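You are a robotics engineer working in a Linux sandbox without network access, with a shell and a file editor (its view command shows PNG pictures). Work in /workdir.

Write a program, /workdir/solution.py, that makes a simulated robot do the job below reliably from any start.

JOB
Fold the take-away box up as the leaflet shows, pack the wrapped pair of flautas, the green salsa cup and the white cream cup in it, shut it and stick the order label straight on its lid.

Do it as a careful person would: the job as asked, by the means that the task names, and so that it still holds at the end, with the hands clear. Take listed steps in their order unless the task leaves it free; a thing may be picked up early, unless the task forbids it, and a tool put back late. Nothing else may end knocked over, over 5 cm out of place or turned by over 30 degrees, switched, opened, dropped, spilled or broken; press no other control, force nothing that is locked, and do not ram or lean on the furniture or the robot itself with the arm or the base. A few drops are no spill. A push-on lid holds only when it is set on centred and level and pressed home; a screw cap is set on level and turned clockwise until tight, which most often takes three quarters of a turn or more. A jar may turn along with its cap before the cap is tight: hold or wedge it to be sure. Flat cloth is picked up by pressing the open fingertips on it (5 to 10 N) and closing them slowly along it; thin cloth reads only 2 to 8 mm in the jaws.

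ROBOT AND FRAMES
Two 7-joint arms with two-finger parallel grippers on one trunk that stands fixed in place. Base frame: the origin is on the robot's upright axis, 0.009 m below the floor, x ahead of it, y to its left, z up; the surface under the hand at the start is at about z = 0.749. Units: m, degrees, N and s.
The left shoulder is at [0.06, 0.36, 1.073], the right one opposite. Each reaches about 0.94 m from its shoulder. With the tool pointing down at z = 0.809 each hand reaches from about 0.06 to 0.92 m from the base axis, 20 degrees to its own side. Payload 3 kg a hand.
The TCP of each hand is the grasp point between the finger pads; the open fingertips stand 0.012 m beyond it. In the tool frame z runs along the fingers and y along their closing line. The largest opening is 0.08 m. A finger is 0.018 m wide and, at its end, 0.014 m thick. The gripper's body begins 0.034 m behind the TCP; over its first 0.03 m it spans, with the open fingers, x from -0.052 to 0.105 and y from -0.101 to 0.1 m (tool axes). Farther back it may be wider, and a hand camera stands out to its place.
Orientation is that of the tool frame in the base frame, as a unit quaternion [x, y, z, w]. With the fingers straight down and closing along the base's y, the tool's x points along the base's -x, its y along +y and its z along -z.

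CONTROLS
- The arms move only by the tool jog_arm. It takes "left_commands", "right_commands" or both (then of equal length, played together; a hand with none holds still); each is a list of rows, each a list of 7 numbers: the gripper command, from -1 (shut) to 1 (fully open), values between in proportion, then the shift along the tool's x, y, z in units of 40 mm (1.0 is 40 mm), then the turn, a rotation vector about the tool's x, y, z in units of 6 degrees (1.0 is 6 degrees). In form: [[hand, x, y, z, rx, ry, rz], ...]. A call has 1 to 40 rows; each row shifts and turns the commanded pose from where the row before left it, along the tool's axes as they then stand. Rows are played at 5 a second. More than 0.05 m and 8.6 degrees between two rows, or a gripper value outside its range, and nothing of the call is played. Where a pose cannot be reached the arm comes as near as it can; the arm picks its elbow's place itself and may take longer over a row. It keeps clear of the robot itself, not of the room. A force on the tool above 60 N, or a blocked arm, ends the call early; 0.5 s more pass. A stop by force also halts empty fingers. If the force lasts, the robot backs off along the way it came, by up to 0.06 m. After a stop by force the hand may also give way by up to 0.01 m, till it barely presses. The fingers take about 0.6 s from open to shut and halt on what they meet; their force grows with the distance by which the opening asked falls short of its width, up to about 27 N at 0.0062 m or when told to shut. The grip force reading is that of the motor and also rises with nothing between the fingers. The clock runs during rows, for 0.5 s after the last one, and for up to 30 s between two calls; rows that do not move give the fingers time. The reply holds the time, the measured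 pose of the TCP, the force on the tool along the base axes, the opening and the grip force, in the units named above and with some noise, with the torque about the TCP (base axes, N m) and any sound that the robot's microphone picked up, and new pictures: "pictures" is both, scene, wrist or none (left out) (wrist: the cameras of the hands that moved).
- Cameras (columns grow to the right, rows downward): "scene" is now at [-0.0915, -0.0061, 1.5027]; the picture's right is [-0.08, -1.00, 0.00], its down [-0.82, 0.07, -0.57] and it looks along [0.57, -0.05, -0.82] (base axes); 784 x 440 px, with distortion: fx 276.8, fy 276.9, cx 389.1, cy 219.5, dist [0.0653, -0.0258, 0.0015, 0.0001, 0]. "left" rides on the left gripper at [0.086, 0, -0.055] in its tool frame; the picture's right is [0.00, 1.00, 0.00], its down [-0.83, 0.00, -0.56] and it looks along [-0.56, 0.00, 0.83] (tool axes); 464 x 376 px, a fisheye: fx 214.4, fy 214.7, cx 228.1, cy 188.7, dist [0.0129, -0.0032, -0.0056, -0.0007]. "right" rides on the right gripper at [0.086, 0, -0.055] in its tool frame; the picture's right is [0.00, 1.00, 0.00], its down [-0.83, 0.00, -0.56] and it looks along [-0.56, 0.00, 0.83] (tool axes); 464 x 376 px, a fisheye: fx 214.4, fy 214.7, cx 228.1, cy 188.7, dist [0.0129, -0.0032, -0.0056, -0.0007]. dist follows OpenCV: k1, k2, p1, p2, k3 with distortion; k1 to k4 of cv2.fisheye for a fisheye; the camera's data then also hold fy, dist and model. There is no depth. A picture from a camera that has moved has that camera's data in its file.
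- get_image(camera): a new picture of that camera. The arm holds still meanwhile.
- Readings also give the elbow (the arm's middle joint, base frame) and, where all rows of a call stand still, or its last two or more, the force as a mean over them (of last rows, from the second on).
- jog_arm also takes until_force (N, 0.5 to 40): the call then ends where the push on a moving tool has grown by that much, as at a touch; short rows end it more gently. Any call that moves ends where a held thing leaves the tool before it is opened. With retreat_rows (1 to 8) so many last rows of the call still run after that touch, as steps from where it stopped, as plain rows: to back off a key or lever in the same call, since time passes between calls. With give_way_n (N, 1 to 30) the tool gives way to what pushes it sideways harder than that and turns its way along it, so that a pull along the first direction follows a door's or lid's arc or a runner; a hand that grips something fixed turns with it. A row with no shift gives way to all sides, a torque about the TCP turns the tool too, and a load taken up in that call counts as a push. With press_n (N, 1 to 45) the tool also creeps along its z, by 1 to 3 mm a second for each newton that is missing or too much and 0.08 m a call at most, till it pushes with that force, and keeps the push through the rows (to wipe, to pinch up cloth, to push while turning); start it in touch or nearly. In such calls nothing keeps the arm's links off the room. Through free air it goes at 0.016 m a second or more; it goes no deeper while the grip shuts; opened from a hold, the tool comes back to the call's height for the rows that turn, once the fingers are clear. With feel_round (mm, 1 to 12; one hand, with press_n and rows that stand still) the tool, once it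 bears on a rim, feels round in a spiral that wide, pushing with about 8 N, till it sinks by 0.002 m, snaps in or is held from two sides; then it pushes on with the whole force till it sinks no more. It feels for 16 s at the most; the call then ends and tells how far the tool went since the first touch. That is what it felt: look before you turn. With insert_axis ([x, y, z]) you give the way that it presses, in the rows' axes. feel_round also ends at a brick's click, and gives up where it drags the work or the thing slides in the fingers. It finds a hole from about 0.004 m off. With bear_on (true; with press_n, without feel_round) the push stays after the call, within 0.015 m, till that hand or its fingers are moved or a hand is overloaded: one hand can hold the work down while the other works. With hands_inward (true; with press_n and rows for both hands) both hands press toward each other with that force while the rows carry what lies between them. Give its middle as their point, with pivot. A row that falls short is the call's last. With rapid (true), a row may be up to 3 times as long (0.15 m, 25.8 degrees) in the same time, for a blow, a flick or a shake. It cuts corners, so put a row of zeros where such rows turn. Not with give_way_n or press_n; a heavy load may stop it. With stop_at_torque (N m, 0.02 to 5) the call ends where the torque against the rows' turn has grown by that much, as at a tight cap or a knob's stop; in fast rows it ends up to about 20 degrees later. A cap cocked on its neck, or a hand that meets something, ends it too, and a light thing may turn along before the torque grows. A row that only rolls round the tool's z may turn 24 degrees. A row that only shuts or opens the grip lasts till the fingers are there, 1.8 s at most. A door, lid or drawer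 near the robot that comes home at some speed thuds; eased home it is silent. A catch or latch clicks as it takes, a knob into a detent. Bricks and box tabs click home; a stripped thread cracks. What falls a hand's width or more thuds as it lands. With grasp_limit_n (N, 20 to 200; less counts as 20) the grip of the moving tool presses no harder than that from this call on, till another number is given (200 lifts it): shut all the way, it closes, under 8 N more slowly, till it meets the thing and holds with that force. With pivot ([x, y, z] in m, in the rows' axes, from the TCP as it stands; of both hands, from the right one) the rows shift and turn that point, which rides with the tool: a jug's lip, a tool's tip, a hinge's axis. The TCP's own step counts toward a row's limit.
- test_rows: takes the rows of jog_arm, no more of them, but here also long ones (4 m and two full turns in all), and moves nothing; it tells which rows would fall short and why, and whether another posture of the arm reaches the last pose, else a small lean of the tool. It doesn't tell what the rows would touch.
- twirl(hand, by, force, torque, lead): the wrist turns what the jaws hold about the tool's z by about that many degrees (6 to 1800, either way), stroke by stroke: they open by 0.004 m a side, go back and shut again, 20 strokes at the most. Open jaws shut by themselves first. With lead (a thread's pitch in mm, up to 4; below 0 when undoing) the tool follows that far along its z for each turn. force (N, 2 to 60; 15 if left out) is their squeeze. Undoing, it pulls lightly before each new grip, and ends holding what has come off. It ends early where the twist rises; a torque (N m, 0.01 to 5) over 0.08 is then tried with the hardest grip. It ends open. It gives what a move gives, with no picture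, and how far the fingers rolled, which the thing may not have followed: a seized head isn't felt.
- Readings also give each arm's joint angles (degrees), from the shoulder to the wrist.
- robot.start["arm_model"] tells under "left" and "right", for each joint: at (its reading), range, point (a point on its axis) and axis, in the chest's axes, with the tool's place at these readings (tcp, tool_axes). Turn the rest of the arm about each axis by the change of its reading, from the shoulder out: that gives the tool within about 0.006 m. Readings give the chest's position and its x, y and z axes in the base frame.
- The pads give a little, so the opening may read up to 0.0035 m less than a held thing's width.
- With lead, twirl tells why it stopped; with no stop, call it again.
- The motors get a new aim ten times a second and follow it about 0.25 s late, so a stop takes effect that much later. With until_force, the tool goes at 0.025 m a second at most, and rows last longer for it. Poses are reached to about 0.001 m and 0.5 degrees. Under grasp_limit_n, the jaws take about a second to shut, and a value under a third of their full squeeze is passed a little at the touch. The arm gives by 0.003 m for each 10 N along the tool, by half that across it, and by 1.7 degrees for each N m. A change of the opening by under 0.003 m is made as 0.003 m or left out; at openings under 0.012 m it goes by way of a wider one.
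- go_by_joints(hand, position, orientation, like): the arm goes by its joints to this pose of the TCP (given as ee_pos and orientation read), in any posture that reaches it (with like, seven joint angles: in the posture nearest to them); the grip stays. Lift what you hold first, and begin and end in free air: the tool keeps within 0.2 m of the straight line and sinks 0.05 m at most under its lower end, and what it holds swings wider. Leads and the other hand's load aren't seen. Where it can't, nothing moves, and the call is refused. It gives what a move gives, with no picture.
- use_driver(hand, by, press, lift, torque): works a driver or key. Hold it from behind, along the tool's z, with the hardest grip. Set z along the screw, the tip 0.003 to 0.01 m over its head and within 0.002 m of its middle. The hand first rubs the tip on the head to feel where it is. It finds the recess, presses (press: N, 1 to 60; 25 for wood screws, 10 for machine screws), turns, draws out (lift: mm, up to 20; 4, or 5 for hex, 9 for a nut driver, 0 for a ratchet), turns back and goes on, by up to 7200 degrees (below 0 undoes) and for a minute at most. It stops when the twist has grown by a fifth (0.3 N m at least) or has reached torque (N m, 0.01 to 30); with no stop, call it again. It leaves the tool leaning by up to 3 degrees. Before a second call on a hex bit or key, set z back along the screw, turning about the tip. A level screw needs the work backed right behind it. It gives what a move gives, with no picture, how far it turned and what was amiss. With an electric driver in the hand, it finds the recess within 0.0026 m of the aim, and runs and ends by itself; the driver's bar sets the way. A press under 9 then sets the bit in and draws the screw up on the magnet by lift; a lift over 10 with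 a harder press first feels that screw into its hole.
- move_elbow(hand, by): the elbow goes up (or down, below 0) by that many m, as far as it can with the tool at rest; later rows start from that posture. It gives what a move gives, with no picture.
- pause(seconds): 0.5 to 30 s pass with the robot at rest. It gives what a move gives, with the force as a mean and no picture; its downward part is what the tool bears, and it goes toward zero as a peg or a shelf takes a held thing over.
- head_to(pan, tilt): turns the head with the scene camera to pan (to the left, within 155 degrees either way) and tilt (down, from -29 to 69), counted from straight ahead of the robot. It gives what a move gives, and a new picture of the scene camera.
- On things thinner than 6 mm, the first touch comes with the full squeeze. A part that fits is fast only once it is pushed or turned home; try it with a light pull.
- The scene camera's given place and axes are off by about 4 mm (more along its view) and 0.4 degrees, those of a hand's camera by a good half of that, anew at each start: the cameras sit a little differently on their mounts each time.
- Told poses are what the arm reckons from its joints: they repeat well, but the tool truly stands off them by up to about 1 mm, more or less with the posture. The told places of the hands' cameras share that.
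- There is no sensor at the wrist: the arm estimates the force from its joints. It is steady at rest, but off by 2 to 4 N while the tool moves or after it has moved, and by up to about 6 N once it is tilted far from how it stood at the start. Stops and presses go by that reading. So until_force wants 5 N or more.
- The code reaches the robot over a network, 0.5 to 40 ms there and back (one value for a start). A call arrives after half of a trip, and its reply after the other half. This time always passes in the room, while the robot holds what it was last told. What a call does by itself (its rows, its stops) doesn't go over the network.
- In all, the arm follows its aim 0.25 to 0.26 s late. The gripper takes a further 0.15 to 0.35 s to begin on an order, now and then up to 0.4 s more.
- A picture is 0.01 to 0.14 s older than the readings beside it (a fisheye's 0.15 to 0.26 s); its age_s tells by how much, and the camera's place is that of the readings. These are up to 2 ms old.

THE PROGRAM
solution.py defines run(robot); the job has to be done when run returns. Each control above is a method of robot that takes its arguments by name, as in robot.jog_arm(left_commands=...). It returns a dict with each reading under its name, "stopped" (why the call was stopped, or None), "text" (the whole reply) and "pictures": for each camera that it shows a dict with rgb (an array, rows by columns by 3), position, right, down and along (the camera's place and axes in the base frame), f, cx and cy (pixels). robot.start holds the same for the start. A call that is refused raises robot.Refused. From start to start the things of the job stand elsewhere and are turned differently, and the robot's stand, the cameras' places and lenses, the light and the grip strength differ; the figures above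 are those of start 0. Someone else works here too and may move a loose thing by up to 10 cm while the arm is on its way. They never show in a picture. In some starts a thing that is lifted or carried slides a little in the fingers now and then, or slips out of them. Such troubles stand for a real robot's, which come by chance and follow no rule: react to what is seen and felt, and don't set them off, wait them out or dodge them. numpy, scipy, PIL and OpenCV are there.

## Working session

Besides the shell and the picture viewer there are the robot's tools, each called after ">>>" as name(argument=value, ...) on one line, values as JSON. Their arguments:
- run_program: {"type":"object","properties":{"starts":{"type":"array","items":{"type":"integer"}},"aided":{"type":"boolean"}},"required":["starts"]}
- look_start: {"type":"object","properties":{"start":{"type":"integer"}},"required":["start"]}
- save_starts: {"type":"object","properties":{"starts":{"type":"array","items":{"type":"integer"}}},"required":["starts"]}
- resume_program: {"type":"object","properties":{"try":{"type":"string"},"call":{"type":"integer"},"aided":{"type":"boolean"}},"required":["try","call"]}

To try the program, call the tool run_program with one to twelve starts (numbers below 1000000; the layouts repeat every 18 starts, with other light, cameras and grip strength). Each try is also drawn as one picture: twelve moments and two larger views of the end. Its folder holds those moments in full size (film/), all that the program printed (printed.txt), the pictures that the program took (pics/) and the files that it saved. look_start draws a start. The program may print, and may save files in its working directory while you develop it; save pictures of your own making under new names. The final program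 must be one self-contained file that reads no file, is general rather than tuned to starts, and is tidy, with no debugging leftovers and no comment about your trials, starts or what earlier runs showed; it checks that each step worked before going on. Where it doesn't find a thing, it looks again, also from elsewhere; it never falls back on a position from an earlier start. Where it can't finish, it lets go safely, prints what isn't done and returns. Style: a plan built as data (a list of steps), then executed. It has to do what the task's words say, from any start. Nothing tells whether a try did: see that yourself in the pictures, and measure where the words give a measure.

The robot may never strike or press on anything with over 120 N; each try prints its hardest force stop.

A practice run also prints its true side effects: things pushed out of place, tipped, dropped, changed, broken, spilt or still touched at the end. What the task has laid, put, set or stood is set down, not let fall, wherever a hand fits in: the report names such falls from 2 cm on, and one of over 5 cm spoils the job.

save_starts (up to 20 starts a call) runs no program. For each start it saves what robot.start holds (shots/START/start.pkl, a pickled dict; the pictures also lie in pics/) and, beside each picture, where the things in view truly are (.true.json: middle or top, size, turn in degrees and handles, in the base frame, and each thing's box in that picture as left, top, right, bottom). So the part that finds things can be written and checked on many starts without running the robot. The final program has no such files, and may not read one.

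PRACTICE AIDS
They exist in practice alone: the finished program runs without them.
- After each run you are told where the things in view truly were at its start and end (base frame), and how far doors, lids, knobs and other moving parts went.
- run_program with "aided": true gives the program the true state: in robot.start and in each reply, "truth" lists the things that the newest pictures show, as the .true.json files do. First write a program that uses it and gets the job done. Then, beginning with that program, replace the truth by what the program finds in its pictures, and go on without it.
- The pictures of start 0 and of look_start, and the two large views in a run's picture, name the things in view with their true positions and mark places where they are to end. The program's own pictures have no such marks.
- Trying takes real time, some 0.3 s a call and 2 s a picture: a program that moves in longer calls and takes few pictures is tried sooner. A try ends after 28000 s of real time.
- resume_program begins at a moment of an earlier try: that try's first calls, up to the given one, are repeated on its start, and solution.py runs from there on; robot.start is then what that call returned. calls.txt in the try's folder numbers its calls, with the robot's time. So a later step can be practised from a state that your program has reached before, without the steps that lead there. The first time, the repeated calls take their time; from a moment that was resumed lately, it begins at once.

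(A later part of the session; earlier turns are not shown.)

```bash
cd /workdir && cat src/f_aims.py src/h_plan.py dev/tail2.py dev/build.py dev/sum.sh dev/st.sh
```

```text
# ---------------------------------------------------------------- places for the hands
# They lie in the box frame and are written for the right hand; the left one takes them mirrored.

ASIDE = Aim((-20, -205, 170), rx(25), 80)
ON_BACK_WALL = Aim((95, -38, CARD), ry(38), 80, (-9, 0, 0))
LID_TOP = 65.5

# How far the work reaches out to a side at the height of the board or the feeder: v against u.
FLAP_SWEEP = ((-100, -80, 75, 130), (170, 252, 252, 170))
FLAT_FLAP = ((-72, -62, 62, 72), (160, 238, 238, 160))
WALL_WORK = ((-195, -25, 115, 175), (215, 320, 320, 210))
WING_WORK = ((-70, -50, 105, 125), (210, 330, 330, 210))
OVER_BOARD = ((-120, -30, 105, 140), (220, 275, 275, 220))
PACKING = ((-150, -80, 200, 260), (110, 200, 200, 110))
SHUT_BOX = ((-80, -70, 200, 210), (100, 118, 118, 100))
LABEL_WORK = ((-130, -95, 5, 40), (210, 415, 415, 210))
WALL_GRIP = ((-110, -90, 30, 50), (110, 235, 235, 110))


def in_corner(end, z, slack=0.0):
    """The shut fingers in the blank's corner between the side flap and its back (1) or front (-1) ear."""
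    return Aim((end * (75 + slack), -151 - slack, z), rx(-12) @ rz(90), 0, (-9, 0, 0))


def in_gap(z, slack=0.0):
    """The shut fingers in the blank's gap between the back ear and the wing."""
    return Aim((133.5 + 0.4 * slack, -130.5 - 1.1 * slack, z), rz(90))


def under_front_edge(rise, lean, inward=0, radius=184.5):
    """The near finger at the edge of the flat front wall, as it rises about the back crease."""
    return Aim((HALF_DEPTH - radius * cos(rise), -75, 1.3 + radius * sin(rise)),
               ry(-lean) @ rx(-inward) @ rz(90), 80, (0, 40, -10))


def round_front_wall(tilt, slope, opening=0, v=-75, out=-10):
    """The jaws round the front wall, with the floor tilted about the back crease and the wall at that slope."""
    return Aim((HALF_DEPTH - 123 * cos(tilt) - 40 * cos(slope), v, 1.3 + 123 * sin(tilt) + 40 * sin(slope)),
               ry(slope - 90) @ rx(out) @ rz(90), opening, (0, 0, -6))


def round_side_wall(opening, u=-40, z=32, pitch=-6):
    return Aim((u, -95, z), ry(pitch), opening)


def at_ear(u, v, z, lean, opening=0, turn=0, across=0):
    """The lower edge of the fingertips, reaching in from the side."""
    return Aim((u, v, z), rz(turn) @ rx(lean) @ rz(-90), opening, (9, across, 0))


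def at_side_wall(u, v, z, lean, opening=46, turn=0, roll=0):
    """The near finger's tip on the outside of the side wall."""
    return Aim((u, v, z), rz(turn) @ ry(-roll) @ rx(lean) @ rz(-90), opening, (9, -opening / 2, 0))


def astride_side(v, z, lean, opening=46, u=-9):
    """The outer finger's pad, with the jaws across the side wall."""
    return Aim((u, v, z), rx(lean), opening, (0, -opening / 2, 0))


def round_side_flap(rise, bend, opening=8, depth=35):
    """The jaws loosely round the inner wall, with the outer wall risen and the flap bent by these angles."""
    slope = rise + bend
    return astride_side(-HALF_WIDTH - WALL * cos(rise) - depth * cos(slope) - 1.3 * sin(slope),
                        1.3 + WALL * sin(rise) + depth * sin(slope) - 1.3 * cos(slope), 96 - slope, opening, -5)


def at_wing(u, v, z=106):
    return Aim((u, v, z), rx(68) @ rz(90))


def lid_point(lid, short=0.0, tuck=0.0, along=0.0, off=1.3):
    """A point so far off the card: on the lid, short of its front crease, or along the tuck flap."""
    def way(angle):
        return np.array([-sin(angle), 0, cos(angle)])

    return (62, 0, 64.3) + (119.5 - short) * way(lid) + along * way(lid + tuck) + off * way(lid + tuck - 90)


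def round_tuck(lid, tuck, opening=0):
    return Aim(lid_point(lid, 0, tuck, 38, 0), ry(-lid - tuck) @ rx(12) @ rz(90), opening)


def behind_lid(lid):
    return Aim(lid_point(lid) + (0, -20, -14), ry(5), 60, (9, 0, 0))


def on_lid(lid, short, lean, opening):
    """The far finger on the outside of the lid."""
    return Aim(lid_point(lid, short) + (0, -10, 0), ry(lean) @ rz(90), opening, (0, -opening / 2, 0))


def on_tuck(lid, tuck, along, opening, heel=0.0):
    """The near finger on the outside of the tuck flap."""
    return Aim(lid_point(lid, 0, tuck, along) + (0, -10, 0), ry(10) @ rz(90), opening, (0, opening / 2 + heel, 0))


def astride_lid_crease(lid, tuck, short, along=45):
    """One finger on the lid and one on the tuck flap, so that they set both angles."""
    span = lid_point(lid, 0, tuck, along) - lid_point(lid, short)
    return on_lid(lid, short, np.degrees(np.arctan2(span[2], -span[0])), np.linalg.norm(span))


def upright(u, v, z, opening, yaw=0):
    return Aim((u, v, z), rz(yaw), opening)


def looking_at(side, place, z):
    """In the base frame: the open hand over a place, or beyond it where that is too near the shoulder."""
    x, y = place[:2] - SHOULDER[side]
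    return upright(*SHOULDER[side] + (max(x + 10, np.sqrt(max(350 ** 2 - y ** 2, 0))), y), z, 80)


def round_label(place, dip=0, roll=0, opening=0):
    """The jaws above and below the label's near right corner, coming from the right."""
    return Aim(place, ry(roll) @ rx(90 - dip), opening)


BESIDE_LID = Aim((70, -150, 215), rx(20) @ rz(90), 80)
# For the side being folded: the other hand's grip, and the edge and angle by which it tilts the box.
HOLDS = {RIGHT: (round_front_wall(0, 90, v=-80, out=27).but((0, 0, 1)), 230, 12),
         LEFT: (round_side_wall(0, -32, 27, 0), 99.6, 15)}


# ---------------------------------------------------------------- the plan

PLAN = [
    ('survey the table', Job.survey),
    ('slide the flat box to the table edge', Job.slide_to_edge),
    ('take the front wall', Job.take_front_wall),
    ('bend the back and front walls up', Job.bend_back_wall),
    ('hold the front wall', Job.hold_front_wall),
    ('fold the right ears', Job.fold_ears, RIGHT),
    ('raise the right side', Job.raise_side, RIGHT),
    ('square the right side', Job.square_first_side),
    ('lock the right side', Job.lock_side, RIGHT, -93.5),
    ('change hands', Job.change_hands),
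    ('fold the left ears', Job.fold_ears, LEFT),
    ('raise the left side', Job.raise_side, LEFT),
    ('stand the left side', Job.stand_second_side),
    ('lock the left side', Job.lock_side, LEFT, -100),
    ('let go', Job.unclamp, LEFT),
    ('hold the left wall', Job.clamp, LEFT),
    ('make room', Job.carry, LEFT, SHUT_BOX, WING_WORK),
    ('fold the right wing', Job.fold_wing, RIGHT),
    ('let go', Job.unclamp, LEFT),
    ('hold the right wall', Job.clamp, RIGHT),
    ('make room', Job.carry, RIGHT, OVER_BOARD, WALL_GRIP),
    ('fold the left wing', Job.fold_wing, LEFT),
    ('make room', Job.carry, RIGHT, PACKING, WALL_GRIP),
    ('fold the tuck flap', Job.fold_tuck),
    ('let go', Job.unclamp, RIGHT),
    ('pack the flautas', Job.pack_flautas),
    ('pack the salsa cup', Job.pack_cup, SALSA, 30),
    ('pack the cream cup', Job.pack_cup, CREAM, -30),
    ('hold the right wall', Job.clamp, RIGHT),
    ('make room', Job.carry, RIGHT, SHUT_BOX, LABEL_WORK),
    ('raise the lid', Job.raise_lid),
    ('shut the lid', Job.shut_lid),
    ('take the label', Job.take_label),
    ('lay the label', Job.lay_label),
    ('press the label', Job.press_label),
]


# ---- dev only
import pickle, base64, copy, traceback
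np.set_printoptions(precision=1, suppress=True, linewidth=200)
LOG = open('log.txt', 'w')
CUR = [0, '']
def log(*a): print(*a, file=LOG, flush=True)
def short(n): return ''.join(w[0] for w in n.split()[2:]).upper()
TRUE_NAME = {FLAUTAS: 'wrapped pair of flautas', SALSA: 'green salsa cup', CREAM: 'white cream cup'}
CREASE = {'front': 'FW', 'back': 'BW', 'lid': 'L', 'tuck': 'TF', **{f'{s} {p}': s[0].upper() + c for s in ('left', 'right') for p, c in
          (('front ear', 'FE'), ('back ear', 'BE'), ('wing', 'LW'), ('outer', 'OW'), ('top', 'WT'), ('inner', 'IW'))}}
class Spy:
    def __init__(s, r): s.r = r; s.n = 0; s.T = {}; s.all = {t['name']: t for t in r.start.get('truth', [])}; s.start = r.start; s.Refused = r.Refused; s.fake = type(r).__name__ == 'Fake'
    def __getattr__(s, k):
        def f(**kw):
            s.n += 1; o = getattr(s.r, k)(**kw)
            if k == 'get_image': s.T.update({t['name']: t for t in o.get('truth', [])}); s.all.update(s.T)
            return o
        return f
def fmt(a): return '[' + ' '.join('%.0f' % x for x in a) + ']'
def true_box(T, near):
    b = T.get('take-away box'); ang = {short(t['name']): t['now'] for t in T.values() if 'now' in t}
    F = None
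    if b and b['tilt'] < 5: F = Frame(*1000 * np.array(b['centre'][:2]), near.origin[2], near.yaw + wrap(b['yaw'] + 90 - near.yaw, 180))
    for n, off in (('front wall', (-61.5, 0)), ('back wall', (61.5, 0)), ('right outer wall', (0, -98.3)), ('left outer wall', (0, 98.3))):
        t = T.get('take-away box ' + n)
        if t and not F and not b:
            yaw = near.yaw + wrap(np.degrees(np.arctan2(t['axis'][1], t['axis'][0])) - near.yaw, 90)
            F = Frame(*(1000 * np.array(t['pivot'][:2]) - rz(yaw)[:2, :2] @ off), near.origin[2], yaw)
    l = T.get('take-away box lid')
    if F and l and 'BW' not in ang:
        d = F.from_base(1000 * np.array(l['pivot'])); ang['BW'] = np.degrees(np.arctan2(d[2] - 1.3, d[0] - 61.5))
    for n in ('left', 'right'):
        e = T.get('take-away box %s back ear' % n)
        if F and e and 'BW' not in ang:
            d = F.from_base(1000 * np.array(e['centre'])); ang['BW'] = np.degrees(np.arctan2(d[2] - 1.3, d[0] - 61.5) - np.arctan2(27.5 * sin(e['now']), 30.7))
    return F, ang
def state_line(T, F):
    if F is None: return ''
    G, ang = true_box(T, F); b = T.get('take-away box'); o = []
    if b: o.append('box%s y%.0f t%s' % (fmt(F.from_base(1000 * np.array(b['centre']))), wrap(b['yaw'] + 90 - F.yaw, 180), b['tilt']))
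    elif G: o.append('box~%s y%.0f' % (fmt(F.from_base(G.origin)[:2]), G.yaw - F.yaw))
    o += sorted('%s=%.0f' % kv for kv in ang.items() if abs(kv[1]) > 1.5 and (abs(kv[1] - 90) > 1.5 or kv[0] in ('BW', 'L')))
    for h in 'LR':
        if h + 'WT' in ang and h + 'IW' in ang and 'lock' in CUR[1] and (h == 'L') == ('left' in CUR[1]):
            a = np.cumsum([ang.get(h + 'OW', 90), ang[h + 'WT'], ang[h + 'IW']]); o.append('tab[%.1f %.1f]' % (98.3 + cos(a) @ (63, 6.7, 62.5), 1.3 + sin(a) @ (63, 6.7, 62.5)))
    for k, n in (*TRUE_NAME.items(), ('label', 'order label')):
        t = T.get(n)
        if t and (np.abs(F.from_base(1000 * np.array(t['centre']))[1]) < 120 or t['tilt'] > 3): o.append('%s%s y%.0f t%s' % (k[:5], fmt(F.from_base(1000 * np.array(t['centre']))), wrap(t['yaw'] + 90 - F.yaw, 180), t['tilt']))
    return ' '.join(o)
def run(robot):
    spy = Spy(robot); job = Job(spy); A, E = job.arms, job.eyes; cur = CUR; looks = []
    if spy.fake: globals()['need'] = lambda *a: None
    move0, look0, box0, food0, label0, fitl0, gauge0 = A.move, E.look, E.find_box, E.find_food, E.find_label, E.fit_label, E.gauge
    def move(paths, frame=BASE, **kw):
        try: return move0(paths, frame, **kw)
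        finally:
            known = ('stops so far', 't:', 'left_', 'right_', 'chest', 'head', 'left joints', 'right joints')
            ex = ' | '.join(l[:200] for l in A.reading['text'].split('\n') if l and not l.startswith(known))
            ex = re.sub(r'the force on the tool changed by as much.*', 'TOUCH', ex); o = []
            for h, p in paths.items():
                a = frame.aim(p[-1]); m = A.measured(h); d = frame.from_base(m.at(a.point)) - p[-1].place; f = A.force(h) @ rz(frame.yaw)
                o.append('%s%s%s w%.1f%s%s' % (NAME[h][0].upper(), fmt(p[-1].place), ' d' + fmt(d) if np.abs(d).max() > 1.6 else '', A.width(h), ' g%.0f' % A.reading[NAME[h] + '_grasp_force'] if A.reading[NAME[h] + '_grasp_force'] > 2 and A.width(h) > 4 else '', ' F' + fmt(f) if np.abs(f).max() > 5 else ''))
                print(h, list(m.place), Rotation.from_matrix(m.axes).as_quat().tolist(), list(A.reading[NAME[h] + '_joint angles']), file=open('joints.txt', 'a'))
            st = ''
            if cur[0] in VERBOSE and not spy.fake:
                spy.T = {}; spy.get_image(camera=NAME[h]); st = ':: ' + state_line(spy.T, E.box)
            log(' t%.0f' % A.reading['t'], ' '.join(o), ex, st)
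    def look(*c):
        spy.T = {}
        if spy.fake: return []
        V = look0(*c); log('   look', len(looks), *c, state_line(spy.T, E.box))
        looks.append(1); hands = {n: vars(A.measured(h, A.width(h))) for h, n in NAME.items()}
        pickle.dump(dict(step=cur[:], pics={v.camera: v.lens for v in V}, hands=hands, T=spy.T, mounts=E.mounts, box=E.box and vars(E.box), creases=E.creases), open('look%03d.pkl' % (len(looks) - 1), 'wb'))
        return V
    def find_box(V, *loose, **kw):
        if spy.fake: E.creases.update({n: E.creases.get(n, 0) for n in loose}); return 0
        old = E.box; oldc = dict(E.creases); G, ang = true_box(spy.T, old)
        try: r = box0(V, *loose, **kw)
        except Trouble as e:
            log('   SIGHT FAILED', e); r = 0
            if 'box' not in TRUST: raise
        log('   box', fmt([*E.box.origin[:2], E.box.yaw]), 'moved %.0f' % r, 'err %s' % np.r_[G.from_base(E.box.origin)[:2], E.box.yaw - G.yaw] if G else '', ' '.join('%s %.0f/%.0f' % (CREASE[n], E.creases.get(n, 0), ang.get(CREASE[n], np.nan)) for n in loose))
        if 'box' in TRUST:
            E.creases.update({n: ang.get(CREASE[n], oldc.get(n, 0)) for n in loose})
            if not G: E.box = old; r = 0
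            elif G.gap(E.box) > 2: E.box = G; r = G.gap(old)
        return r
    def thing(n, z, dy=0):
        t = spy.all.get(n); return t and Frame(*1000 * np.array(t['centre'][:2]), z, t['yaw'] + dy)
    def find_food(V, name, middle, reach):
        G = thing(TRUE_NAME[name], middle[2])
        if G and name != FLAUTAS: G.yaw = 0
        if spy.fake: return G if np.linalg.norm(G.origin - middle) < 200 else Frame(*middle, 90)
        F = food0(V, name, middle, reach)
        log('   ' + name, F and fmt([*F.origin[:2], F.yaw]), 'err %s' % np.r_[(F.origin - G.origin)[:2], wrap(F.yaw - G.yaw, 180)] if F and G else '')
        return G if 'food' in TRUST and G else F
    def label_by(f, z):
        def g(V, *a):
            G = thing('order label', z(*a), 90)
            if spy.fake: return G if 'press' not in cur[1] else a[0]
            F = f(V, *a); log('   label', F and fmt([*F.origin[:2], F.yaw]), 'err %s' % np.r_[(F.origin - G.origin)[:2], wrap(F.yaw - G.yaw, 180)] if F and G else '')
            return G if 'label' in TRUST and G else F
        return g
    def gauge(V, k):
        if not V: return
        gauge0(V, k); b = spy.all.get('take-away box')
        log('   gauge', np.r_[E.box.origin, E.box.yaw], 'err %s' % np.r_[E.box.origin - 1000 * np.array([*b['centre'][:2], b['foot_top_z'][0]]), wrap(E.box.yaw - b['yaw'] - 90, 180)] if b else '', E.mounts['left'], E.mounts['right'])
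    board0 = E.find_board
    def find_board(V, middle, reach):
        t = spy.all.get('pink prep board'); G = t and thing('pink prep board', middle[2]).to_base(rectangle(*np.outer(t['size'][:2], (-500, 500)).ravel()))
        if spy.fake: return G
        F = board0(V, middle, reach); log('   board', F is not None and fmt(F.mean(0)), 'err %s' % np.linalg.norm(F[:, None] - G, axis=2).min(1) if t and F is not None else '')
        return G if t and 'food' in TRUST else F
    E.find_board = find_board
    A.move, E.look, E.find_box, E.find_food, E.gauge = move, look, find_box, find_food, gauge
    E.find_label, E.fit_label = label_by(label0, lambda m, r: m[2]), label_by(fitl0, lambda f, *a: f.origin[2])
    enc = lambda o: ('F', vars(o)) if isinstance(o, Frame) else ('A', vars(o)) if isinstance(o, Aim) else {k: enc(v) for k, v in o.items()} if isinstance(o, dict) else o
    def dec(o):
        if isinstance(o, tuple) and isinstance(o[0], str): x = object.__new__({'F': Frame, 'A': Aim}[o[0]]); vars(x).update(o[1]); return x
        return {k: dec(v) for k, v in o.items()} if isinstance(o, dict) else o
    parts = lambda: [{k: enc(v) for k, v in vars(o).items() if not callable(v) and k not in ('robot', 'arms', 'eyes', 'reading', 'gauge_views')} for o in (job, A, E)]
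    if STATE:
        spy.n, S = pickle.loads(base64.b64decode(STATE))
        for o, s in zip((job, A, E), S): vars(o).update(dec(s))
    for i, (what, action, *args) in list(enumerate(PLAN))[FIRST:LAST + 1]:
        cur[:] = i, what; log('== %d %s @%d' % (i, what, spy.n)); pickle.dump((spy.n, parts()), open('state%02d.pkl' % i, 'wb'))
        try:
            action(job, *args)
            if i == 0: log('   edge', job.edge.origin, job.edge.yaw)
        except Exception as e:
            log('TROUBLE', e if isinstance(e, Trouble) else traceback.format_exc()); look('left', 'right'); return
    log('END', state_line(spy.all, E.box))
"""usage: build.py [last=N] [from=RUN:STEP] [verbose=a-b,c] [trust=box,food,label]"""
import sys,glob,base64,pickle
o=dict(a.split('=') for a in sys.argv[1:]); first=0; st=''
if 'from' in o:
    r,first=o['from'].split(':'); first=int(first); d=glob.glob('/workdir/runs/'+r+'*')[0]; b=open(d+'/state%02d.pkl'%first,'rb').read(); st=base64.b64encode(b).decode(); print('resume',d.split('/')[-1],'call',pickle.loads(b)[0])
vb=[i for p in o.get('verbose','').split(',') if p for i in range(int(p.split('-')[0]),int(p.split('-')[-1])+1)]
src=''.join(open(f).read() for f in sorted(glob.glob('/workdir/src/*.py')))+open('/workdir/dev/tail2.py').read()
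src+='\nFIRST, LAST, VERBOSE, TRUST, STATE = %r\n'%((first,int(o.get('last',99)),vb,o.get('trust','box,food,label').split(','),st),)
open('/workdir/solution.py','w').write(src+(open(o['exp']).read() if 'exp' in o else ''))
# short summary of the last N runs: steps reached, troubles, odd replies
for d in $(ls -d /workdir/runs/* | tail -${1:-1}); do echo "#### $(basename $d)"; awk '/^==/{s=$2; w=$0} /edge|gauge|board|TROUBLE|FAILED|stopped|short|thud|Error|END|reach|clear/{if($1!="==" && $0 !~ /TOUCH|left the tool/) print s": "substr($0,1,230)} END{print w; print $0}' $d/log.txt; done
# usage: st.sh RUNDIR FROM TO
awk -v a=$2 -v b=${3:-$2} '/^==/{s=$2} s>=a&&s<=b' /workdir/runs/$1*/log.txt | tr -s ' ' | cut -c1-260
```

```bash
cd /workdir && sed -n 1,250p src/g_job.py
```

```text
# ---------------------------------------------------------------- the work

def both(*aims):
    return {side: list(aims) for side in NAME}


def need(condition, trouble):
    if not condition:
        raise Trouble(trouble)


class Job:
    """The steps of the job. Each raises Trouble where it did not work."""

    def __init__(self, robot):
        self.robot = robot
        self.arms = Arms(robot)
        self.eyes = Eyes(robot, self.arms)
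        self.gauge_views, self.edge, self.work_x = [], None, None

    def move(self, paths, frame=None, **options):
        return self.arms.move({side: [aim.on(side) for aim in aims] for side, aims in paths.items()},
                              frame or self.eyes.box, **options)

    def hand(self, side, frame=None):
        return lambda *aims, **options: self.move({side: aims}, frame, **options)

    def here(self, side):
        """The hand's aim in the box frame, written for the right hand."""
        aim, box = self.arms.aim[side], self.eyes.box
        return Aim(box.from_base(aim.at((0, 0, 0))), rz(-box.yaw) @ aim.attitude, aim.opening).on(side)

    def see_box(self, sides, *loose):
        return self.eyes.find_box(self.eyes.look(*[NAME[side] for side in sides]), *loose)

    def holds(self, side, least, most, what):
        need(least < self.arms.width(side) < most, f'the {NAME[side]} hand does not hold {what}')

    def pinch(self, side, aim, what):
        """Grips a single card. The jaws first set it straight, since a plain shut halts on slanted card."""
        for openings in ((3.2,), (12, 4.2), (12, 3.2)):
            for opening in openings:
                self.hand(side)(aim.but(opening=opening), wait=4)
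            self.hand(side)(aim.but(opening=0), wait=1)
            if self.arms.width(side) < 3.6:
                break
        self.holds(side, 1.5, 5, what)

    def roomy_place(self, x, left_reach, right_reach, y=-20.0):
        """The box's frame at that x, as near y as the board and the label feeder allow."""
        board, feeder = rim(self.eyes.board), rim(self.eyes.label.to_base(FEEDER))
        most = np.min(board[:, 1] - np.interp(board[:, 0] - x, *left_reach))
        least = np.max(feeder[:, 1] + np.interp(feeder[:, 0] - x, *right_reach))
        spare = np.clip((most - least) / 2, 0, 15)
        return Frame(x, min(max(y, least + spare), most - spare), self.eyes.box.origin[2], 0)

    def carry(self, side, left_reach, right_reach):
        """The hand that holds the box slides it to where the next work has room."""
        grip = self.here(side)
        self.eyes.box = self.roomy_place(self.work_x, left_reach, right_reach)
        self.hand(side)(grip, speed=60)

    # ---- the flat blank

    def survey(self):
        eyes = self.eyes
        views = eyes.views_in(self.robot.start)
        scene = [view for view in views if view.camera == 'scene']
        eyes.find_blank(views)
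        middle = Frame(*eyes.box.to_base((60, 0, 0)), 0)
        eyes.board = eyes.find_board(scene, middle.to_base((0, 380, BOARD)), 300)
        eyes.label = eyes.find_label(scene, middle.to_base((0, -380, FEEDER_HEIGHT)), 260)
        over = {LEFT: middle.to_base((-60, 380, BOARD)) if eyes.board is None else eyes.board.mean(0),
                RIGHT: eyes.label.origin if eyes.label else middle.to_base((-60, -380, FEEDER_HEIGHT))}
        self.arms.move({side: [looking_at(side, over[side], middle.origin[2] + 220)] for side in NAME})
        close = eyes.look('left', 'right')
        self.gauge_views = [view for view in views if view.camera != 'scene'] + close
        for aim in (upright(-40, -190, 260, 80, 90), upright(20, -150, 170, 80, 170)):
            self.move(both(aim), middle)
            self.gauge_views += eyes.look('left', 'right')
        eyes.gauge(self.gauge_views, 15)

        table = eyes.box.origin[2]
        self.edge = find_table_edge(scene + self.gauge_views[4:], table)
        eyes.board = eyes.find_board(close[:1], np.append(over[LEFT][:2], table + BOARD), 160)
        eyes.label = eyes.find_label(close[1:], np.append(over[RIGHT][:2], table + FEEDER_HEIGHT), 160)
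        need(self.edge and eyes.label and eyes.board is not None, 'the table edge, the board or the label is not to be seen')
        eyes.label = eyes.fit_label(close[1:], eyes.label) or eyes.label
        eyes.food = dict.fromkeys((FLAUTAS, SALSA, CREAM), Frame(*eyes.board.mean(0), 0))

    def slide_to_edge(self):
        """The hands, set into notches of the blank, slide it till its front wall overhangs the table."""
        def corners(*poses):
            return {side: [(in_corner(-side, *pose) if turned_right else in_gap(*pose)).but((0, 0, lift[side]))
                           for pose in poses] for side in NAME}

        eyes, lift = self.eyes, dict.fromkeys(NAME, 0.0)
        turned_right = eyes.box.yaw < -12
        self.move(corners((130, 10)))
        self.see_box(NAME)
        for _ in range(4):
            self.move(corners((25, 10)))
            if self.see_box(NAME) < 5:
                break
            self.gauge_views = []
        self.move(corners((7, 10)), speed=60)
        need(self.move(corners((-10, 10)), speed=10, until_force=6), 'the table was not felt')
        self.move({side: [self.here(side).but((0, 0, -1.5))] for side in NAME}, wait=1)
        touch = {side: self.arms.measured(side).at((-9, 0, 0))[2] for side in NAME}
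        eyes.box.origin[2] = table = np.mean(list(touch.values()))
        if self.gauge_views:
            eyes.gauge(self.gauge_views, 0.2)
        self.gauge_views, eyes.box.origin[2] = [], table
        lift = {side: touch[side] - table for side in NAME}
        self.move(corners((0, 10), (-0.7, 0)), speed=30)

        goal = eyes.box
        for _ in range(3):
            goal = self.roomy_place(goal.origin[0] + 102 - self.edge.from_base(goal.origin)[0], FLAP_SWEEP, FLAP_SWEEP)
        goal.yaw, self.work_x = self.edge.yaw, np.clip(450, goal.origin[0] + 5, goal.origin[0] + 95)
        way = np.linspace([*eyes.box.origin, eyes.box.yaw], [*goal.origin, goal.yaw], 11)[1:]
        self.arms.move({side: [Frame(*pose).aim(aims[0].on(side)) for pose in way]
                        for side, aims in corners((-0.7, 0)).items()}, speed=70)
        eyes.box = goal
        self.move(corners((0, 6), (130, 6)), speed=100)
        need(self.see_box(NAME) < 10, 'the flat box did not follow to the table edge')

    def take_front_wall(self):
        left, right = self.hand(LEFT), self.hand(RIGHT)
        clear = under_front_edge(0, 10, radius=192)
        self.move({RIGHT: [ON_BACK_WALL.but((0, -60, 100)), ON_BACK_WALL.but((0, 0, 10))],
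                   LEFT: [upright(-60, -130, 110, 80, 90), clear.but((0, 0, 30))]})
        right(ON_BACK_WALL.but((0, 0, -7)), speed=30)
        left(clear, under_front_edge(0, 10), speed=40)
        left(*[under_front_edge(*pose) for pose in ((2, 16), (5, 25), (10, 35), (20, 38, 4), (30, 38, 7.5), (42, 36, 10))],
             speed=100)
        left(round_front_wall(54, 54, 80), speed=80)
        self.pinch(LEFT, round_front_wall(54, 54), 'the front wall')
        right(ON_BACK_WALL.but((0, 0, 10)), ON_BACK_WALL.but((60, -200, 160)))

    def bend_back_wall(self):
        def held(tilt, slope, up=0, share=1.0):
            return round_front_wall(tilt, slope).but((-share * nearer, 0, up))

        left = self.hand(LEFT)
        ahead, across = self.eyes.box.to_base((275, 37, 0))[:2] - SHOULDER[LEFT]
        nearer = np.clip(ahead - np.sqrt(max(730 ** 2 - across ** 2, 0)), 0, 125)  # keeps the wrist within reach
        left(held(62, 68, 14, 0), held(75, 82, 14), speed=130)
        left(held(88, 96, 3), speed=80)
        left(held(100, 109), held(112, 116), held(124, 118), held(136, 120), speed=100, wait=20)
        left(held(115, 100, 2), held(95, 81, 3), held(75, 62, 2), held(60, 54, 1), speed=130)
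        left(*[held(*pose) for pose in ((48, 54, 1), (46, 54, 6, 0), (40, 58, 0, 0), (30, 65, 1, 0),
                                        (20, 72, 2, 0), (10, 80, 3, 0), (0, 90, 4, 0))], speed=100)
        self.eyes.box = self.roomy_place(self.work_x, FLAT_FLAP, WALL_WORK)
        self.move({LEFT: [held(0, 90, 4, 0)], RIGHT: [ASIDE]}, speed=120)
        self.holds(LEFT, 1.5, 5, 'the front wall')
        self.eyes.creases.update(front=90, back=60)
        self.see_box([RIGHT], 'back')
        need(self.eyes.creases['back'] > 45, 'the back wall does not stay up')

    def hold_front_wall(self):
        """The left hand grips anew, leaning away from the right one."""
        left, grip = self.hand(LEFT), HOLDS[RIGHT][0]
        left(self.here(LEFT).but(opening=8), wait=2)
        left(grip.but(opening=8))
        self.pinch(LEFT, grip, 'the front wall')
        self.see_box([RIGHT], 'back')

    # ---- the sides

    def fold_ears(self, side):
        hand = self.hand(side)
        hand(at_ear(-88, -145, 140, 35), at_ear(-88, -135, 90, 35))
        hand(at_ear(-88, -135, 38, 35), speed=80)
        hand(at_ear(-55, -127, 38, 40), at_ear(-32, -106, 38, 40), at_ear(-28, -80, 38, 45, 0, -10), speed=100)
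        hand(at_ear(-28, -135, 38, 45), at_ear(-10, -170, 45, 30, 80), at_ear(108, -165, 45, 35, 80, 0, 40), speed=150)
        hand(at_ear(108, -136, 36, 35, 80, 0, 40), speed=100)
        hand(at_ear(55, -128, 38, 40, 80, 5, 40), at_ear(36, -108, 38, 48, 80, 10, 40), speed=100)
        hand(at_ear(25, -106, 38, 52, 50, 0, 25), wait=2)
        hand(at_ear(25, -68, 33, 57, 50, 0, 25), speed=60, wait=12)
        hand(at_ear(25, -135, 38, 45, 50, 0, 25), speed=60)
        hand(at_ear(-10, -180, 70, 40, 80), ASIDE)
        ears = [f'{NAME[side]} front ear', f'{NAME[side]} back ear']
        self.eyes.creases.update(dict.fromkeys(ears, 75))
        self.see_box([side], 'back', *ears)

    def raise_side(self, side):
        """The other hand tilts the box, so that this one gets round the flat side flap and bends it up."""
        def tilted(aim):
            return aim.turned(rx(-tilt), (0, edge, 0))

        hand, (_, edge, tilt) = self.hand(side), HOLDS[side]
        grip = self.here(-side)
        self.hand(-side)(tilted(grip.on(LEFT)).on(LEFT), speed=60)
        hand(tilted(astride_side(-245, 40, 37)), tilted(astride_side(-245, -16, 37)), speed=160)
        hand(*map(tilted, (astride_side(-217, -14, 40), astride_side(-214, 0, 42),
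                           round_side_flap(12, 25, 46, 50), round_side_flap(14, 30, 46))), speed=70)
        hand(tilted(round_side_flap(14, 30)), wait=2)
        self.move({side: [round_side_flap(40, 20)], -side: [grip]}, speed=60)
        hand(round_side_flap(58, 12), round_side_flap(75, 8), round_side_flap(90, 3), speed=80, wait=6)
        hand(astride_side(-100, 100, 25), speed=35)
        hand(astride_side(-72, 96, 45), astride_side(-60, 82, 55), speed=80, wait=6)

    def square_first_side(self):
        """The far finger pulls the back wall upright; the side wall, pressed against its edge, keeps it so."""
        hand = self.hand(RIGHT)
        hand(astride_side(-150, 110, 55), astride_side(-175, 130, 45), at_side_wall(0, -180, 130, 38, 80), speed=150)
        hand(at_side_wall(20, -178, 66, 39, 80), at_side_wall(20, -160, 42, 48, 80), speed=80)
        hand(at_side_wall(20, -130, 44, 59, 80, 6), at_side_wall(20, -103, 49, 66, 80, 11),
             at_side_wall(-18, -102, 50, 66, 80, 10), speed=60)
        hand(at_side_wall(-19, -91, 50, 66, 80, 4), at_side_wall(-18, -93, 50, 60, 80, -9), speed=20)
        hand(at_side_wall(-18, -93, 50, 50, 46, -9), speed=30, ease=True, wait=1)
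        hand(at_side_wall(-18, -93, 50, 45, 46, -10, 40), astride_side(-93, 50, 45), astride_side(-93, 50, 28),
             astride_side(-93, 49, 12), astride_side(-93, 46, 2), speed=40)

    def stand_second_side(self):
        hand, other, grip = self.hand(LEFT), self.hand(RIGHT), self.here(RIGHT)
        hand(astride_side(-150, 110, 55), astride_side(-228, 125, 35), speed=150)
        hand(astride_side(-228, 64, 35), astride_side(-160, 58, 45), speed=80)
        hand(astride_side(-130, 50, 45), astride_side(-100, 50, 45), astride_side(-100, 37, 38), speed=40)
        other(grip.but(opening=36), wait=3)
        other(Aim((-20, -100, 75), rx(15), 36), ASIDE, speed=100)
        hand(astride_side(-100, 38, 20), speed=30)

    def lock_side(self, side, v):
        """Folds the inner wall down against the outer one and presses its tabs into the floor."""
        def pads(lean, width, z=28):
            return astride_side(v + 18 * sin(lean), z, lean, width)

        hand, clicks = self.hand(side), self.arms.clicks
        hand(astride_side(v, 36, 3, 42), pads(0, 29, 25), speed=25, ease=True)
        for _ in range(3):
            # The tabs catch on the floor; the hand's turn back toward upright lifts them over it.
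            hand(pads(-4, 28, 27), pads(-8, 27), pads(-8, 17), speed=15, ease=True, wait=1)
            hand(pads(-8, 13).but(opening=8), wait=3)
            hand(*[pads(*pose).but(opening=8) for pose in ((-6.5, 12), (-5, 11), (-3.5, 10))], wait=3)
            if self.arms.width(side) > 10.5:
                hand(*[pads(lean, 10).but(opening=8) for lean in (-1, 2, 5, 5, 1, -3.5)], wait=2)
            if self.arms.width(side) < 11:
                hand(pads(-3.5, 10, 12).but(opening=8), speed=15, wait=1)
                hand(pads(-2, 12, 14).but(opening=13), wait=4)
            hand(pads(0, 24, 25), speed=30, ease=True, wait=1)
            if self.arms.clicks >= clicks + 2:
                break
        need(self.arms.clicks >= clicks + 2, f'the {NAME[side]} tabs did not click in')
        self.eyes.creases.update({f'{NAME[side]} {part}': 90 for part in ('front ear', 'back ear', 'outer', 'top', 'inner')},
                                 back=89)
```

```bash
cd /workdir && sed -n 250,470p src/g_job.py
```

```text
    def change_hands(self):
        left, right, grip = self.hand(LEFT), self.hand(RIGHT), HOLDS[LEFT][0]
        offset = (0, self.here(RIGHT).place[1] - grip.place[1], 0)
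        right(grip.but(offset, opening=20), speed=60)
        right(grip.but(offset), wait=3)
        self.holds(RIGHT, 7, 12, 'the side wall')
        free = self.here(LEFT).but(opening=50)
        left(free, wait=2)
        left(free.but(back=70), free.but((0, -50, 20), back=70))
        self.eyes.box = self.roomy_place(self.work_x, OVER_BOARD, WALL_GRIP)
        right(grip, speed=60)
        self.arms.settle_arm(LEFT, self.eyes.box.aim(at_ear(-88, -145, 140, 35).on(LEFT)), [10, 0, 8, 155, 90, 30, 15])
        self.see_box([LEFT], 'lid')

    # ---- the lid

    def clamp(self, side):
        hand, grip = self.hand(side), round_side_wall(28)
        self.see_box(NAME, 'lid')
        hand(grip.but((0, -70, 100)), grip.but((0, 0, 60)))
        hand(grip, speed=60)
        hand(grip.but(opening=0), wait=3)
        self.holds(side, 7, 12, 'the side wall')

    def unclamp(self, side):
        hand, free = self.hand(side), self.here(side).but(opening=26)
        hand(free, wait=3)
        hand(free.but((-3, 0, 60)), speed=120)
        hand(ASIDE)

    def fold_wing(self, side):
        hand = self.hand(side)
        hand(at_wing(40, -190, 140), at_wing(88, -160), speed=200)
        hand(at_wing(86, -127), speed=80)
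        hand(*[at_wing(*spot) for spot in ((55, -123), (40, -109), (27, -90), (18, -75), (23, -61), (26, -57))],
             speed=50, wait=14)
        hand(at_wing(15, -80), at_wing(15, -150, 115), speed=100)
        hand(ASIDE)
        self.eyes.creases[f'{NAME[side]} wing'] = 82
        self.see_box([side], 'lid', f'{NAME[side]} wing')

    def fold_tuck(self):
        """Bends the tuck flap while it swings the lid back, out of the way of the packing hand."""
        hand, lid = self.hand(LEFT), self.eyes.creases['lid'] - 1
        hand(round_tuck(lid, 0, 50).but((0, -160, 50)), round_tuck(lid, 0, 50).but(back=50))
        hand(round_tuck(lid, 0, 50), speed=80)
        self.pinch(LEFT, round_tuck(lid, 0), 'the tuck flap')
        hand(*[round_tuck(*pose) for pose in ((-15, 15), (-30, 35), (-45, 55), (-60, 75), (-75, 95), (-90, 112), (-102, 125))],
             speed=70, wait=14)
        hand(round_tuck(-88, 108), round_tuck(-74, 90), round_tuck(-60, 72), speed=80)
        hand(round_tuck(-60, 72, 30), wait=3)
        hand(round_tuck(-60, 72, 30).but(back=50), speed=100)
        hand(BESIDE_LID)
        self.eyes.creases.update(lid=-59, tuck=70)
        self.see_box([LEFT], 'lid', 'tuck')
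        need(self.eyes.creases['lid'] < -45 and self.eyes.creases['tuck'] > 45, 'the lid does not stay back')

    def raise_lid(self):
        hand, start = self.hand(LEFT), self.eyes.creases['lid'] - 10
        hand(upright(60, -200, 230, 60, 20), behind_lid(start).but((12, 0, 120)))
        hand(behind_lid(start).but((12, 0, 0)), speed=100)
        hand(*map(behind_lid, np.linspace(start, 0, 6)), speed=80, wait=10)
        hand(behind_lid(-15), behind_lid(-30), behind_lid(-45), behind_lid(-45).but((0, 0, 80)), speed=120)
        hand(BESIDE_LID)
        self.eyes.creases['lid'] = -24
        self.see_box([LEFT], 'lid', 'tuck')

    def shut_lid(self):
        hand, lid, tuck = self.hand(LEFT), self.eyes.creases['lid'], self.eyes.creases['tuck']
        above = on_tuck(lid, tuck, 51, 62, 13.5).but((14, 0, 16))
        hand(above.but((0, 0, 30)))
        hand(above, on_tuck(lid + 3, 90, 51, 62, 13.5), on_tuck(lid + 8, 112, 51, 62, 13.5), speed=60)
        hand(on_tuck(-8, 114, 39, 55), astride_lid_crease(-3, 112, 24, 39), speed=40, ease=True, wait=2)
        hand(astride_lid_crease(-3, 130, 30, 41), astride_lid_crease(-3, 144, 34, 43), speed=40, ease=True, wait=12)
        hand(astride_lid_crease(-3, 115, 34), speed=40, ease=True)
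        self.unclamp(RIGHT)
        hand(*[astride_lid_crease(lid, 110, min(76, 36 + 0.8 * lid)) for lid in (12, 22, 34, 45, 55, 61, 67)],
             speed=35, ease=True)
        hand(on_lid(70, 74, -4, 80), on_lid(74, 72, 14, 80), on_lid(79, 70, 24, 80), on_lid(85, 70, 24, 80),
             on_lid(91, 70, 24, 80), speed=25, wait=2)
        hand(on_lid(91, 70, 24, 80).but((0, 0, 40)), speed=40)
        hand(BESIDE_LID)
        self.eyes.creases.update({'lid': 90, 'tuck': 90, 'back': 90, 'left wing': 90, 'right wing': 90})
        self.see_box(NAME, 'lid')

    # ---- the food

    def see_food(self, name, reach=60):
        frame = self.eyes.find_food(self.eyes.look('left'), name, self.eyes.food[name].origin, reach)
        need(frame, f'the {name} is not to be seen')
        moved, self.eyes.food[name] = frame.gap(self.eyes.food[name]), frame
        return moved

    def grip_yaw(self, name):
        food = self.eyes.food
        if name == FLAUTAS:
            return wrap(food[name].yaw + 60, 180) - 60
        others = np.array([frame.origin for other, frame in food.items() if other != name])

        def room(yaw):
            fingers = Frame(*food[name].origin, yaw).to_base([(0, -50, 0), (0, 50, 0)])
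            return min(np.linalg.norm(fingers[:, None] - others, axis=2).min(), 65) - abs(yaw + 30) / 20

        return max(range(-120, 61, 10), key=room)

    def pick(self, name):
        eyes, hand = self.eyes, self.hand(LEFT)
        self.arms.move({LEFT: [looking_at(LEFT, eyes.food[name].origin, eyes.box.origin[2] + 190)]})
        views = eyes.look('left')
        for other, frame in eyes.food.items():
            if frame.gap(eyes.box) > 150:
                eyes.food[other] = eyes.find_food(views, other, frame.origin, 190) or frame
        opening, height, heights = (70, 8, [110, 40]) if name == FLAUTAS else (80, 15, [110, 40])
        for _ in range(8):
            spot = Frame(*eyes.food[name].origin, self.grip_yaw(name))
            self.move({LEFT: [upright(0, 0, heights[0], opening)]}, spot, speed=140)
            moved = self.see_food(name, 130)
            heights = heights[1:] if moved < 4 or heights[0] > 50 and moved < 20 else heights
            if not heights:
                break
        grip = self.hand(LEFT, Frame(*eyes.food[name].origin, spot.yaw))
        need(not grip(upright(0, 0, height, opening), speed=25, until_force=8), f'a finger landed on something near the {name}')
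        grip(upright(0, 0, height, 0), wait=5, grasp_limit_n=20)
        grip(upright(0, 0, 105, 0), speed=120)
        self.holds(LEFT, 40, 64, 'the ' + name)

    def pack_flautas(self):
        def held(u, z, opening=0, v=0):
            return Aim((u, v, z), rz(90) @ rx(-8), opening)

        hand = self.hand(LEFT)
        self.pick(FLAUTAS)
        hand(held(-30, 125, v=-170), held(-20, 120), speed=150)
        self.holds(LEFT, 40, 64, 'the flautas')
        hand(held(0, 72), held(0, 38), speed=60)
        hand(held(0, 26), speed=20)
        hand(held(0, 26, 58), wait=4)
        hand(held(-4, 80, 58), upright(-40, 0, 90, 80, 90), speed=80, grasp_limit_n=200)
        self.eyes.food[FLAUTAS] = Frame(*self.eyes.box.to_base((0, 0, CARD)), 90)
        self.see_food(FLAUTAS)
        v = -self.eyes.box.from_base(self.eyes.food[FLAUTAS].origin)[1]
        hand(upright(-90, v, 76, 80, 90), upright(-90, v, 30, 80, 90), speed=70)
        hand(upright(-90, v, 20, 80, 90), upright(-46, v, 20, 80, 90), speed=30)
        hand(upright(-56, v, 20, 80, 90), upright(-56, v, 100, 80, 90), speed=80)
        self.see_food(FLAUTAS)
        hand(upright(-56, -200, 150, 80, 90))

    def pack_cup(self, name, v):
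        hand = self.hand(LEFT)
        self.pick(name)
        width = self.arms.width(LEFT) + 2.5
        hand(upright(-30, -200, 112, 0), upright(-24, v, 105, 0), speed=150)
        self.holds(LEFT, 40, 64, 'the ' + name)
        hand(upright(-24, v, 32, 0), speed=60)
        hand(upright(-24, v, 22, 0), speed=20)
        hand(upright(-24, v, 22, width + 5), wait=4)
        hand(upright(-24, v, 40, width + 5), speed=50, grasp_limit_n=200)
        if name == SALSA:
            hand(upright(-24, -26, 40, 13), speed=60, wait=2)
            hand(upright(-24, -26, 22, 13), upright(-24, 61 - width, 22, 13), speed=35)
            hand(upright(-24, -10, 22, 13), upright(-24, -10, 50, 13), speed=60)
        hand(self.here(LEFT).but((0, 0, 60)), upright(-24, 0, 115, 80), speed=100)
        self.eyes.food[name] = Frame(*self.eyes.box.to_base((-24, -v, CARD)), 0)
        self.see_food(name)
        hand(upright(-30, -200, 150, 80))

    # ---- the label

    def take_label(self):
        eyes = self.eyes
        self.arms.move({RIGHT: [looking_at(RIGHT, eyes.label.origin, eyes.label.origin[2] + 110)]})
        views = eyes.look('right')
        found = eyes.find_label(views, eyes.label.origin, 130)
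        found = found and eyes.fit_label(views, found)
        need(found, 'the label is not to be seen')
        eyes.label, hand, corner = found, self.hand(RIGHT, found), round_label((-48, -26, 0), 32, opening=40)
        hand(Aim((-80, -50, 35), rx(30), 40), corner.but((-5, -30, 0)), speed=150)
        hand(corner, speed=50)
        hand(corner.but(opening=0), wait=6)
        hand(corner.but((52, 0, 112), opening=0), speed=40)

    def lay_label(self):
        def held(z, roll=0, opening=0, u=-44, v=-60):
            return round_label((u, v, z), 0, roll, opening)

        def pin(z, u=45):
            return upright(u, 36, z, 36, 170)

        left, right = self.hand(LEFT), self.hand(RIGHT)
        self.move({RIGHT: [round_label((0, -240, 190), 15), held(185)], LEFT: [upright(70, -40, 200, 36, 180)]}, speed=120)
        right(held(120), speed=50)
        left(pin(150, 70), speed=120)
        self.eyes.look('left')
        right(held(110), held(110, 6), held(110, 12), held(110, 18), speed=30)
        left(pin(100), speed=80)
        self.eyes.look('left')
        left(pin(70), speed=40)
        left(pin(62), speed=15, wait=3)
        right(held(110, 18, 24), wait=4)
        right(held(110, 18, 24, -56), speed=20)
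        right(held(110, 18, 24, -85), speed=20)
        right(held(165, 10, 24, -95, -120), ASIDE, speed=150)
        left(pin(70), speed=10)
        left(upright(0, 20, 150, 80, 180), speed=120)
        self.see_box(NAME, 'lid')

    def press_label(self):
        eyes, hand = self.eyes, self.hand(LEFT)
        label = eyes.fit_label(eyes.look('left'), Frame(*eyes.box.to_base((0, -40, LID_TOP)), eyes.box.yaw))
        need(label, 'the label is not on the lid')
        u0, v0, _ = eyes.box.from_base(label.origin)
        for opening, places in ((0, (47, 28, 9, -9, -28, -47)), (36, (-47, -28, -9, 9, 28, 47, -35))):
            hand(upright(u0 + places[0], -v0, 90, opening), speed=150)
            for u in places:
                hand(upright(u0 + u, -v0, 76, opening), speed=80)
                hand(upright(u0 + u, -v0, 61 + u / 40, opening), speed=20, wait=1)
                hand(upright(u0 + u, -v0, 76, opening), speed=20)
        hand(upright(0, -40, 150, 80, 90), speed=120)
        self.see_box(NAME, 'lid')
```

```bash
cd /workdir && ls runs | tail -12; echo; cat runs/073_start1/log.txt | tr -s ' ' | cut -c1-240; echo ------; cat runs/073_start5/log.txt | tr -s ' ' | cut -c1-300
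```

```text
070_start0
070_start13
070_start14
070_start2
071_start13
072_start2
073_start0
073_start1
073_start12
073_start13
073_start2
073_start5

== 0 survey the table @0
 gauge [ 499. -254.9 742.7 27.5] err [-1. 1.1 1.7 -0.5] [-2.7 0.6 -1.1 0. -0.1 -0. ] [ 2.6 -0.5 1.1 -0.1 0.2 0. ]
 board [497 171 751] err [10.5 10.1 49.3 49. ]
 label [436 -567 -4] err [ 5.2 -2.2 4. ]
 t2 L[526 171 963] w79.9 R[441 -565 963] w79.9 
 look 0 left right box[0 -1 0] y0 t0 BW=-2
 t6 L[-40 190 260] w79.9 R[-40 -190 260] w79.9 
 look 1 left right box[0 -1 0] y0 t0 BW=-2
 t10 L[20 150 170] w79.9 R[20 -150 170] w79.9 
 look 2 left right box[0 -1 0] y0 t0
 gauge [ 499.8 -256.4 741.2 27.7] err [-0.2 -0.4 0.2 -0.3] [-2.6 0.6 0.2 0.1 -0.2 -0.1] [ 1.7 0.4 1.4 -0. 0.2 -0.1]
 board [515 171 749] err [2.5 1.9 3.1 3.5]
 label [431 -565 -8] err [0. 0. 0.]
 label [431 -565 -8] err [0.4 0.3 0. ]
 edge [342. -50. 741.2] -3.0
== 1 slide the flat box to the table edge @12
 t16 L[138 142 130] w0.0 R[138 -142 130] w0.0 
 look 3 left right box[0 0 2] y0 t0
 box [501 -256 28] moved 1 err [ 0.4 -0.5 -0.3] 
 t18 L[138 142 25] w0.0 R[138 -142 25] w0.0 
 look 4 left right box[-0 0 2] y0 t0
 box [500 -256 27] moved 1 err [-0.4 -0. -0.6] 
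 t20 L[138 142 7] w0.0 R[138 -142 7] w0.0 
 t22 L[138 142 -10] d[0 0 11] w0.0 R[138 -142 -10] d[0 -0 10] w0.0 stopped in row 5 (left hand): TOUCH 
 t23 L[138 142 -1] w0.0 R[138 -142 -1] w0.0 F[-3 -0 6] 
 gauge [ 499.8 -256.4 741.8 27.7] err [-0.2 -0.4 0.8 -0.3] [-2.6 0.9 -0.1 0.1 -0.2 -0.1] [ 1.6 0.7 1. -0. 0.2 -0.1]
 t24 L[134 130 -0] w0.0 R[134 -130 -1] w0.0 
 t27 L[577 -62 741] w0.0 R[564 -323 741] w0.0 
 t29 L[136 137 130] w0.0 R[136 -137 130] w0.0 
 look 5 left right box[-2 -13 1] y2 t0
 box [434 -198 -1] moved 15 err [ 0.5 -0.4 -0.3] 
TROUBLE the flat box did not follow to the table edge
 look 6 left right box[-0 0 1] y0 t0
------
== 0 survey the table @0
 gauge [ 394.6 -104.9 745.3 -31. ] err [ 1.6 -0.9 0.3 -0. ] [-2.5 0.4 0.1 -0. -0.1 -0.1] [ 2.5 -0.5 -0.2 0. -0. 0. ]
 board [415 212 753] err [ 8.9 9.6 13.8 12.6]
 label [414 -536 12] err [-3. -5.8 -1. ]
 t3 L[433 220 965] w80.0 R[427 -530 965] w80.0 
 look 0 left right box[-2 -0 1] y0 t0
 t8 L[-40 190 260] w80.0 R[-40 -190 260] w80.0 
 look 1 left right box[-2 -0 1] y0 t0
 t11 L[20 150 170] w80.0 R[20 -150 170] w80.0 
 look 2 left right box[-2 -0 1] y0 t0
 gauge [ 393.5 -104.6 743.4 -30.9] err [ 0.5 -0.6 -1.6 0.1] [ 0.1 0.8 -0.3 -0. -0.1 -0.1] [ 2. -0.8 -0.4 0. 0.1 -0.1]
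 board [423 220 751] err [1.1 2.2 1.7 1.5]
 label [417 -530 12] err [ 0. 0. -1.]
 label [419 -530 13] err [ 2.2 -0.1 0.1]
 edge [243. -50. 743.4] 3.0
== 1 slide the flat box to the table edge @12
 t16 L[-85 161 130] w0.0 R[85 -161 130] w0.0 
 look 3 left right box[-1 0 3] y-0 t0 BW=3
 box [393 -105 -31] moved 1 err [ 0.3 -0.6 0.2] 
 t19 L[-85 161 25] w0.0 R[85 -161 25] w0.0 
 look 4 left right box[-0 1 3] y-0 t0 BW=3
 box [393 -104 -31] moved 1 err [ 0.2 0. -0.1] 
 t21 L[-85 161 7] w0.0 R[85 -161 7] w0.0 
 t22 L[-85 161 -10] d[-0 0 12] w0.0 R[85 -161 -10] d[-1 0 12] w0.0 stopped in row 5 (right hand): TOUCH 
 t23 L[-85 170 2] w0.0 F[-1 2 7] R[84 -170 2] w0.0 F[-1 -1 8] 
 gauge [ 393.5 -104.5 745.2 -30.9] err [ 0.5 -0.5 0.2 0.1] [ 0.2 1.6 -1.7 -0.1 -0.1 -0.1] [ 2. -0.2 -1.9 -0. 0.2 -0.1]
 t25 L[-75 151 -1] w0.0 F[-6 4 5] R[75 -151 -1] d[2 -2 1] w0.0 F[5 -7 6] 
 t26 L[268 -10 744] d[131 73 1] w0.0 R[434 -303 745] d[-50 26 1] w0.0 stopped in row 3 (right hand): the force on the tool passed its limit at 60 N (the readings are from after the stop); the commanded pose is now the measured one 
TROUBLE stopped in row 3 (right hand): the force on the tool passed its limit at 60 N (the readings are from after the stop); the commanded pose is now the measured one
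 look 5 left right box[-1 -3 1] y2 t0
```

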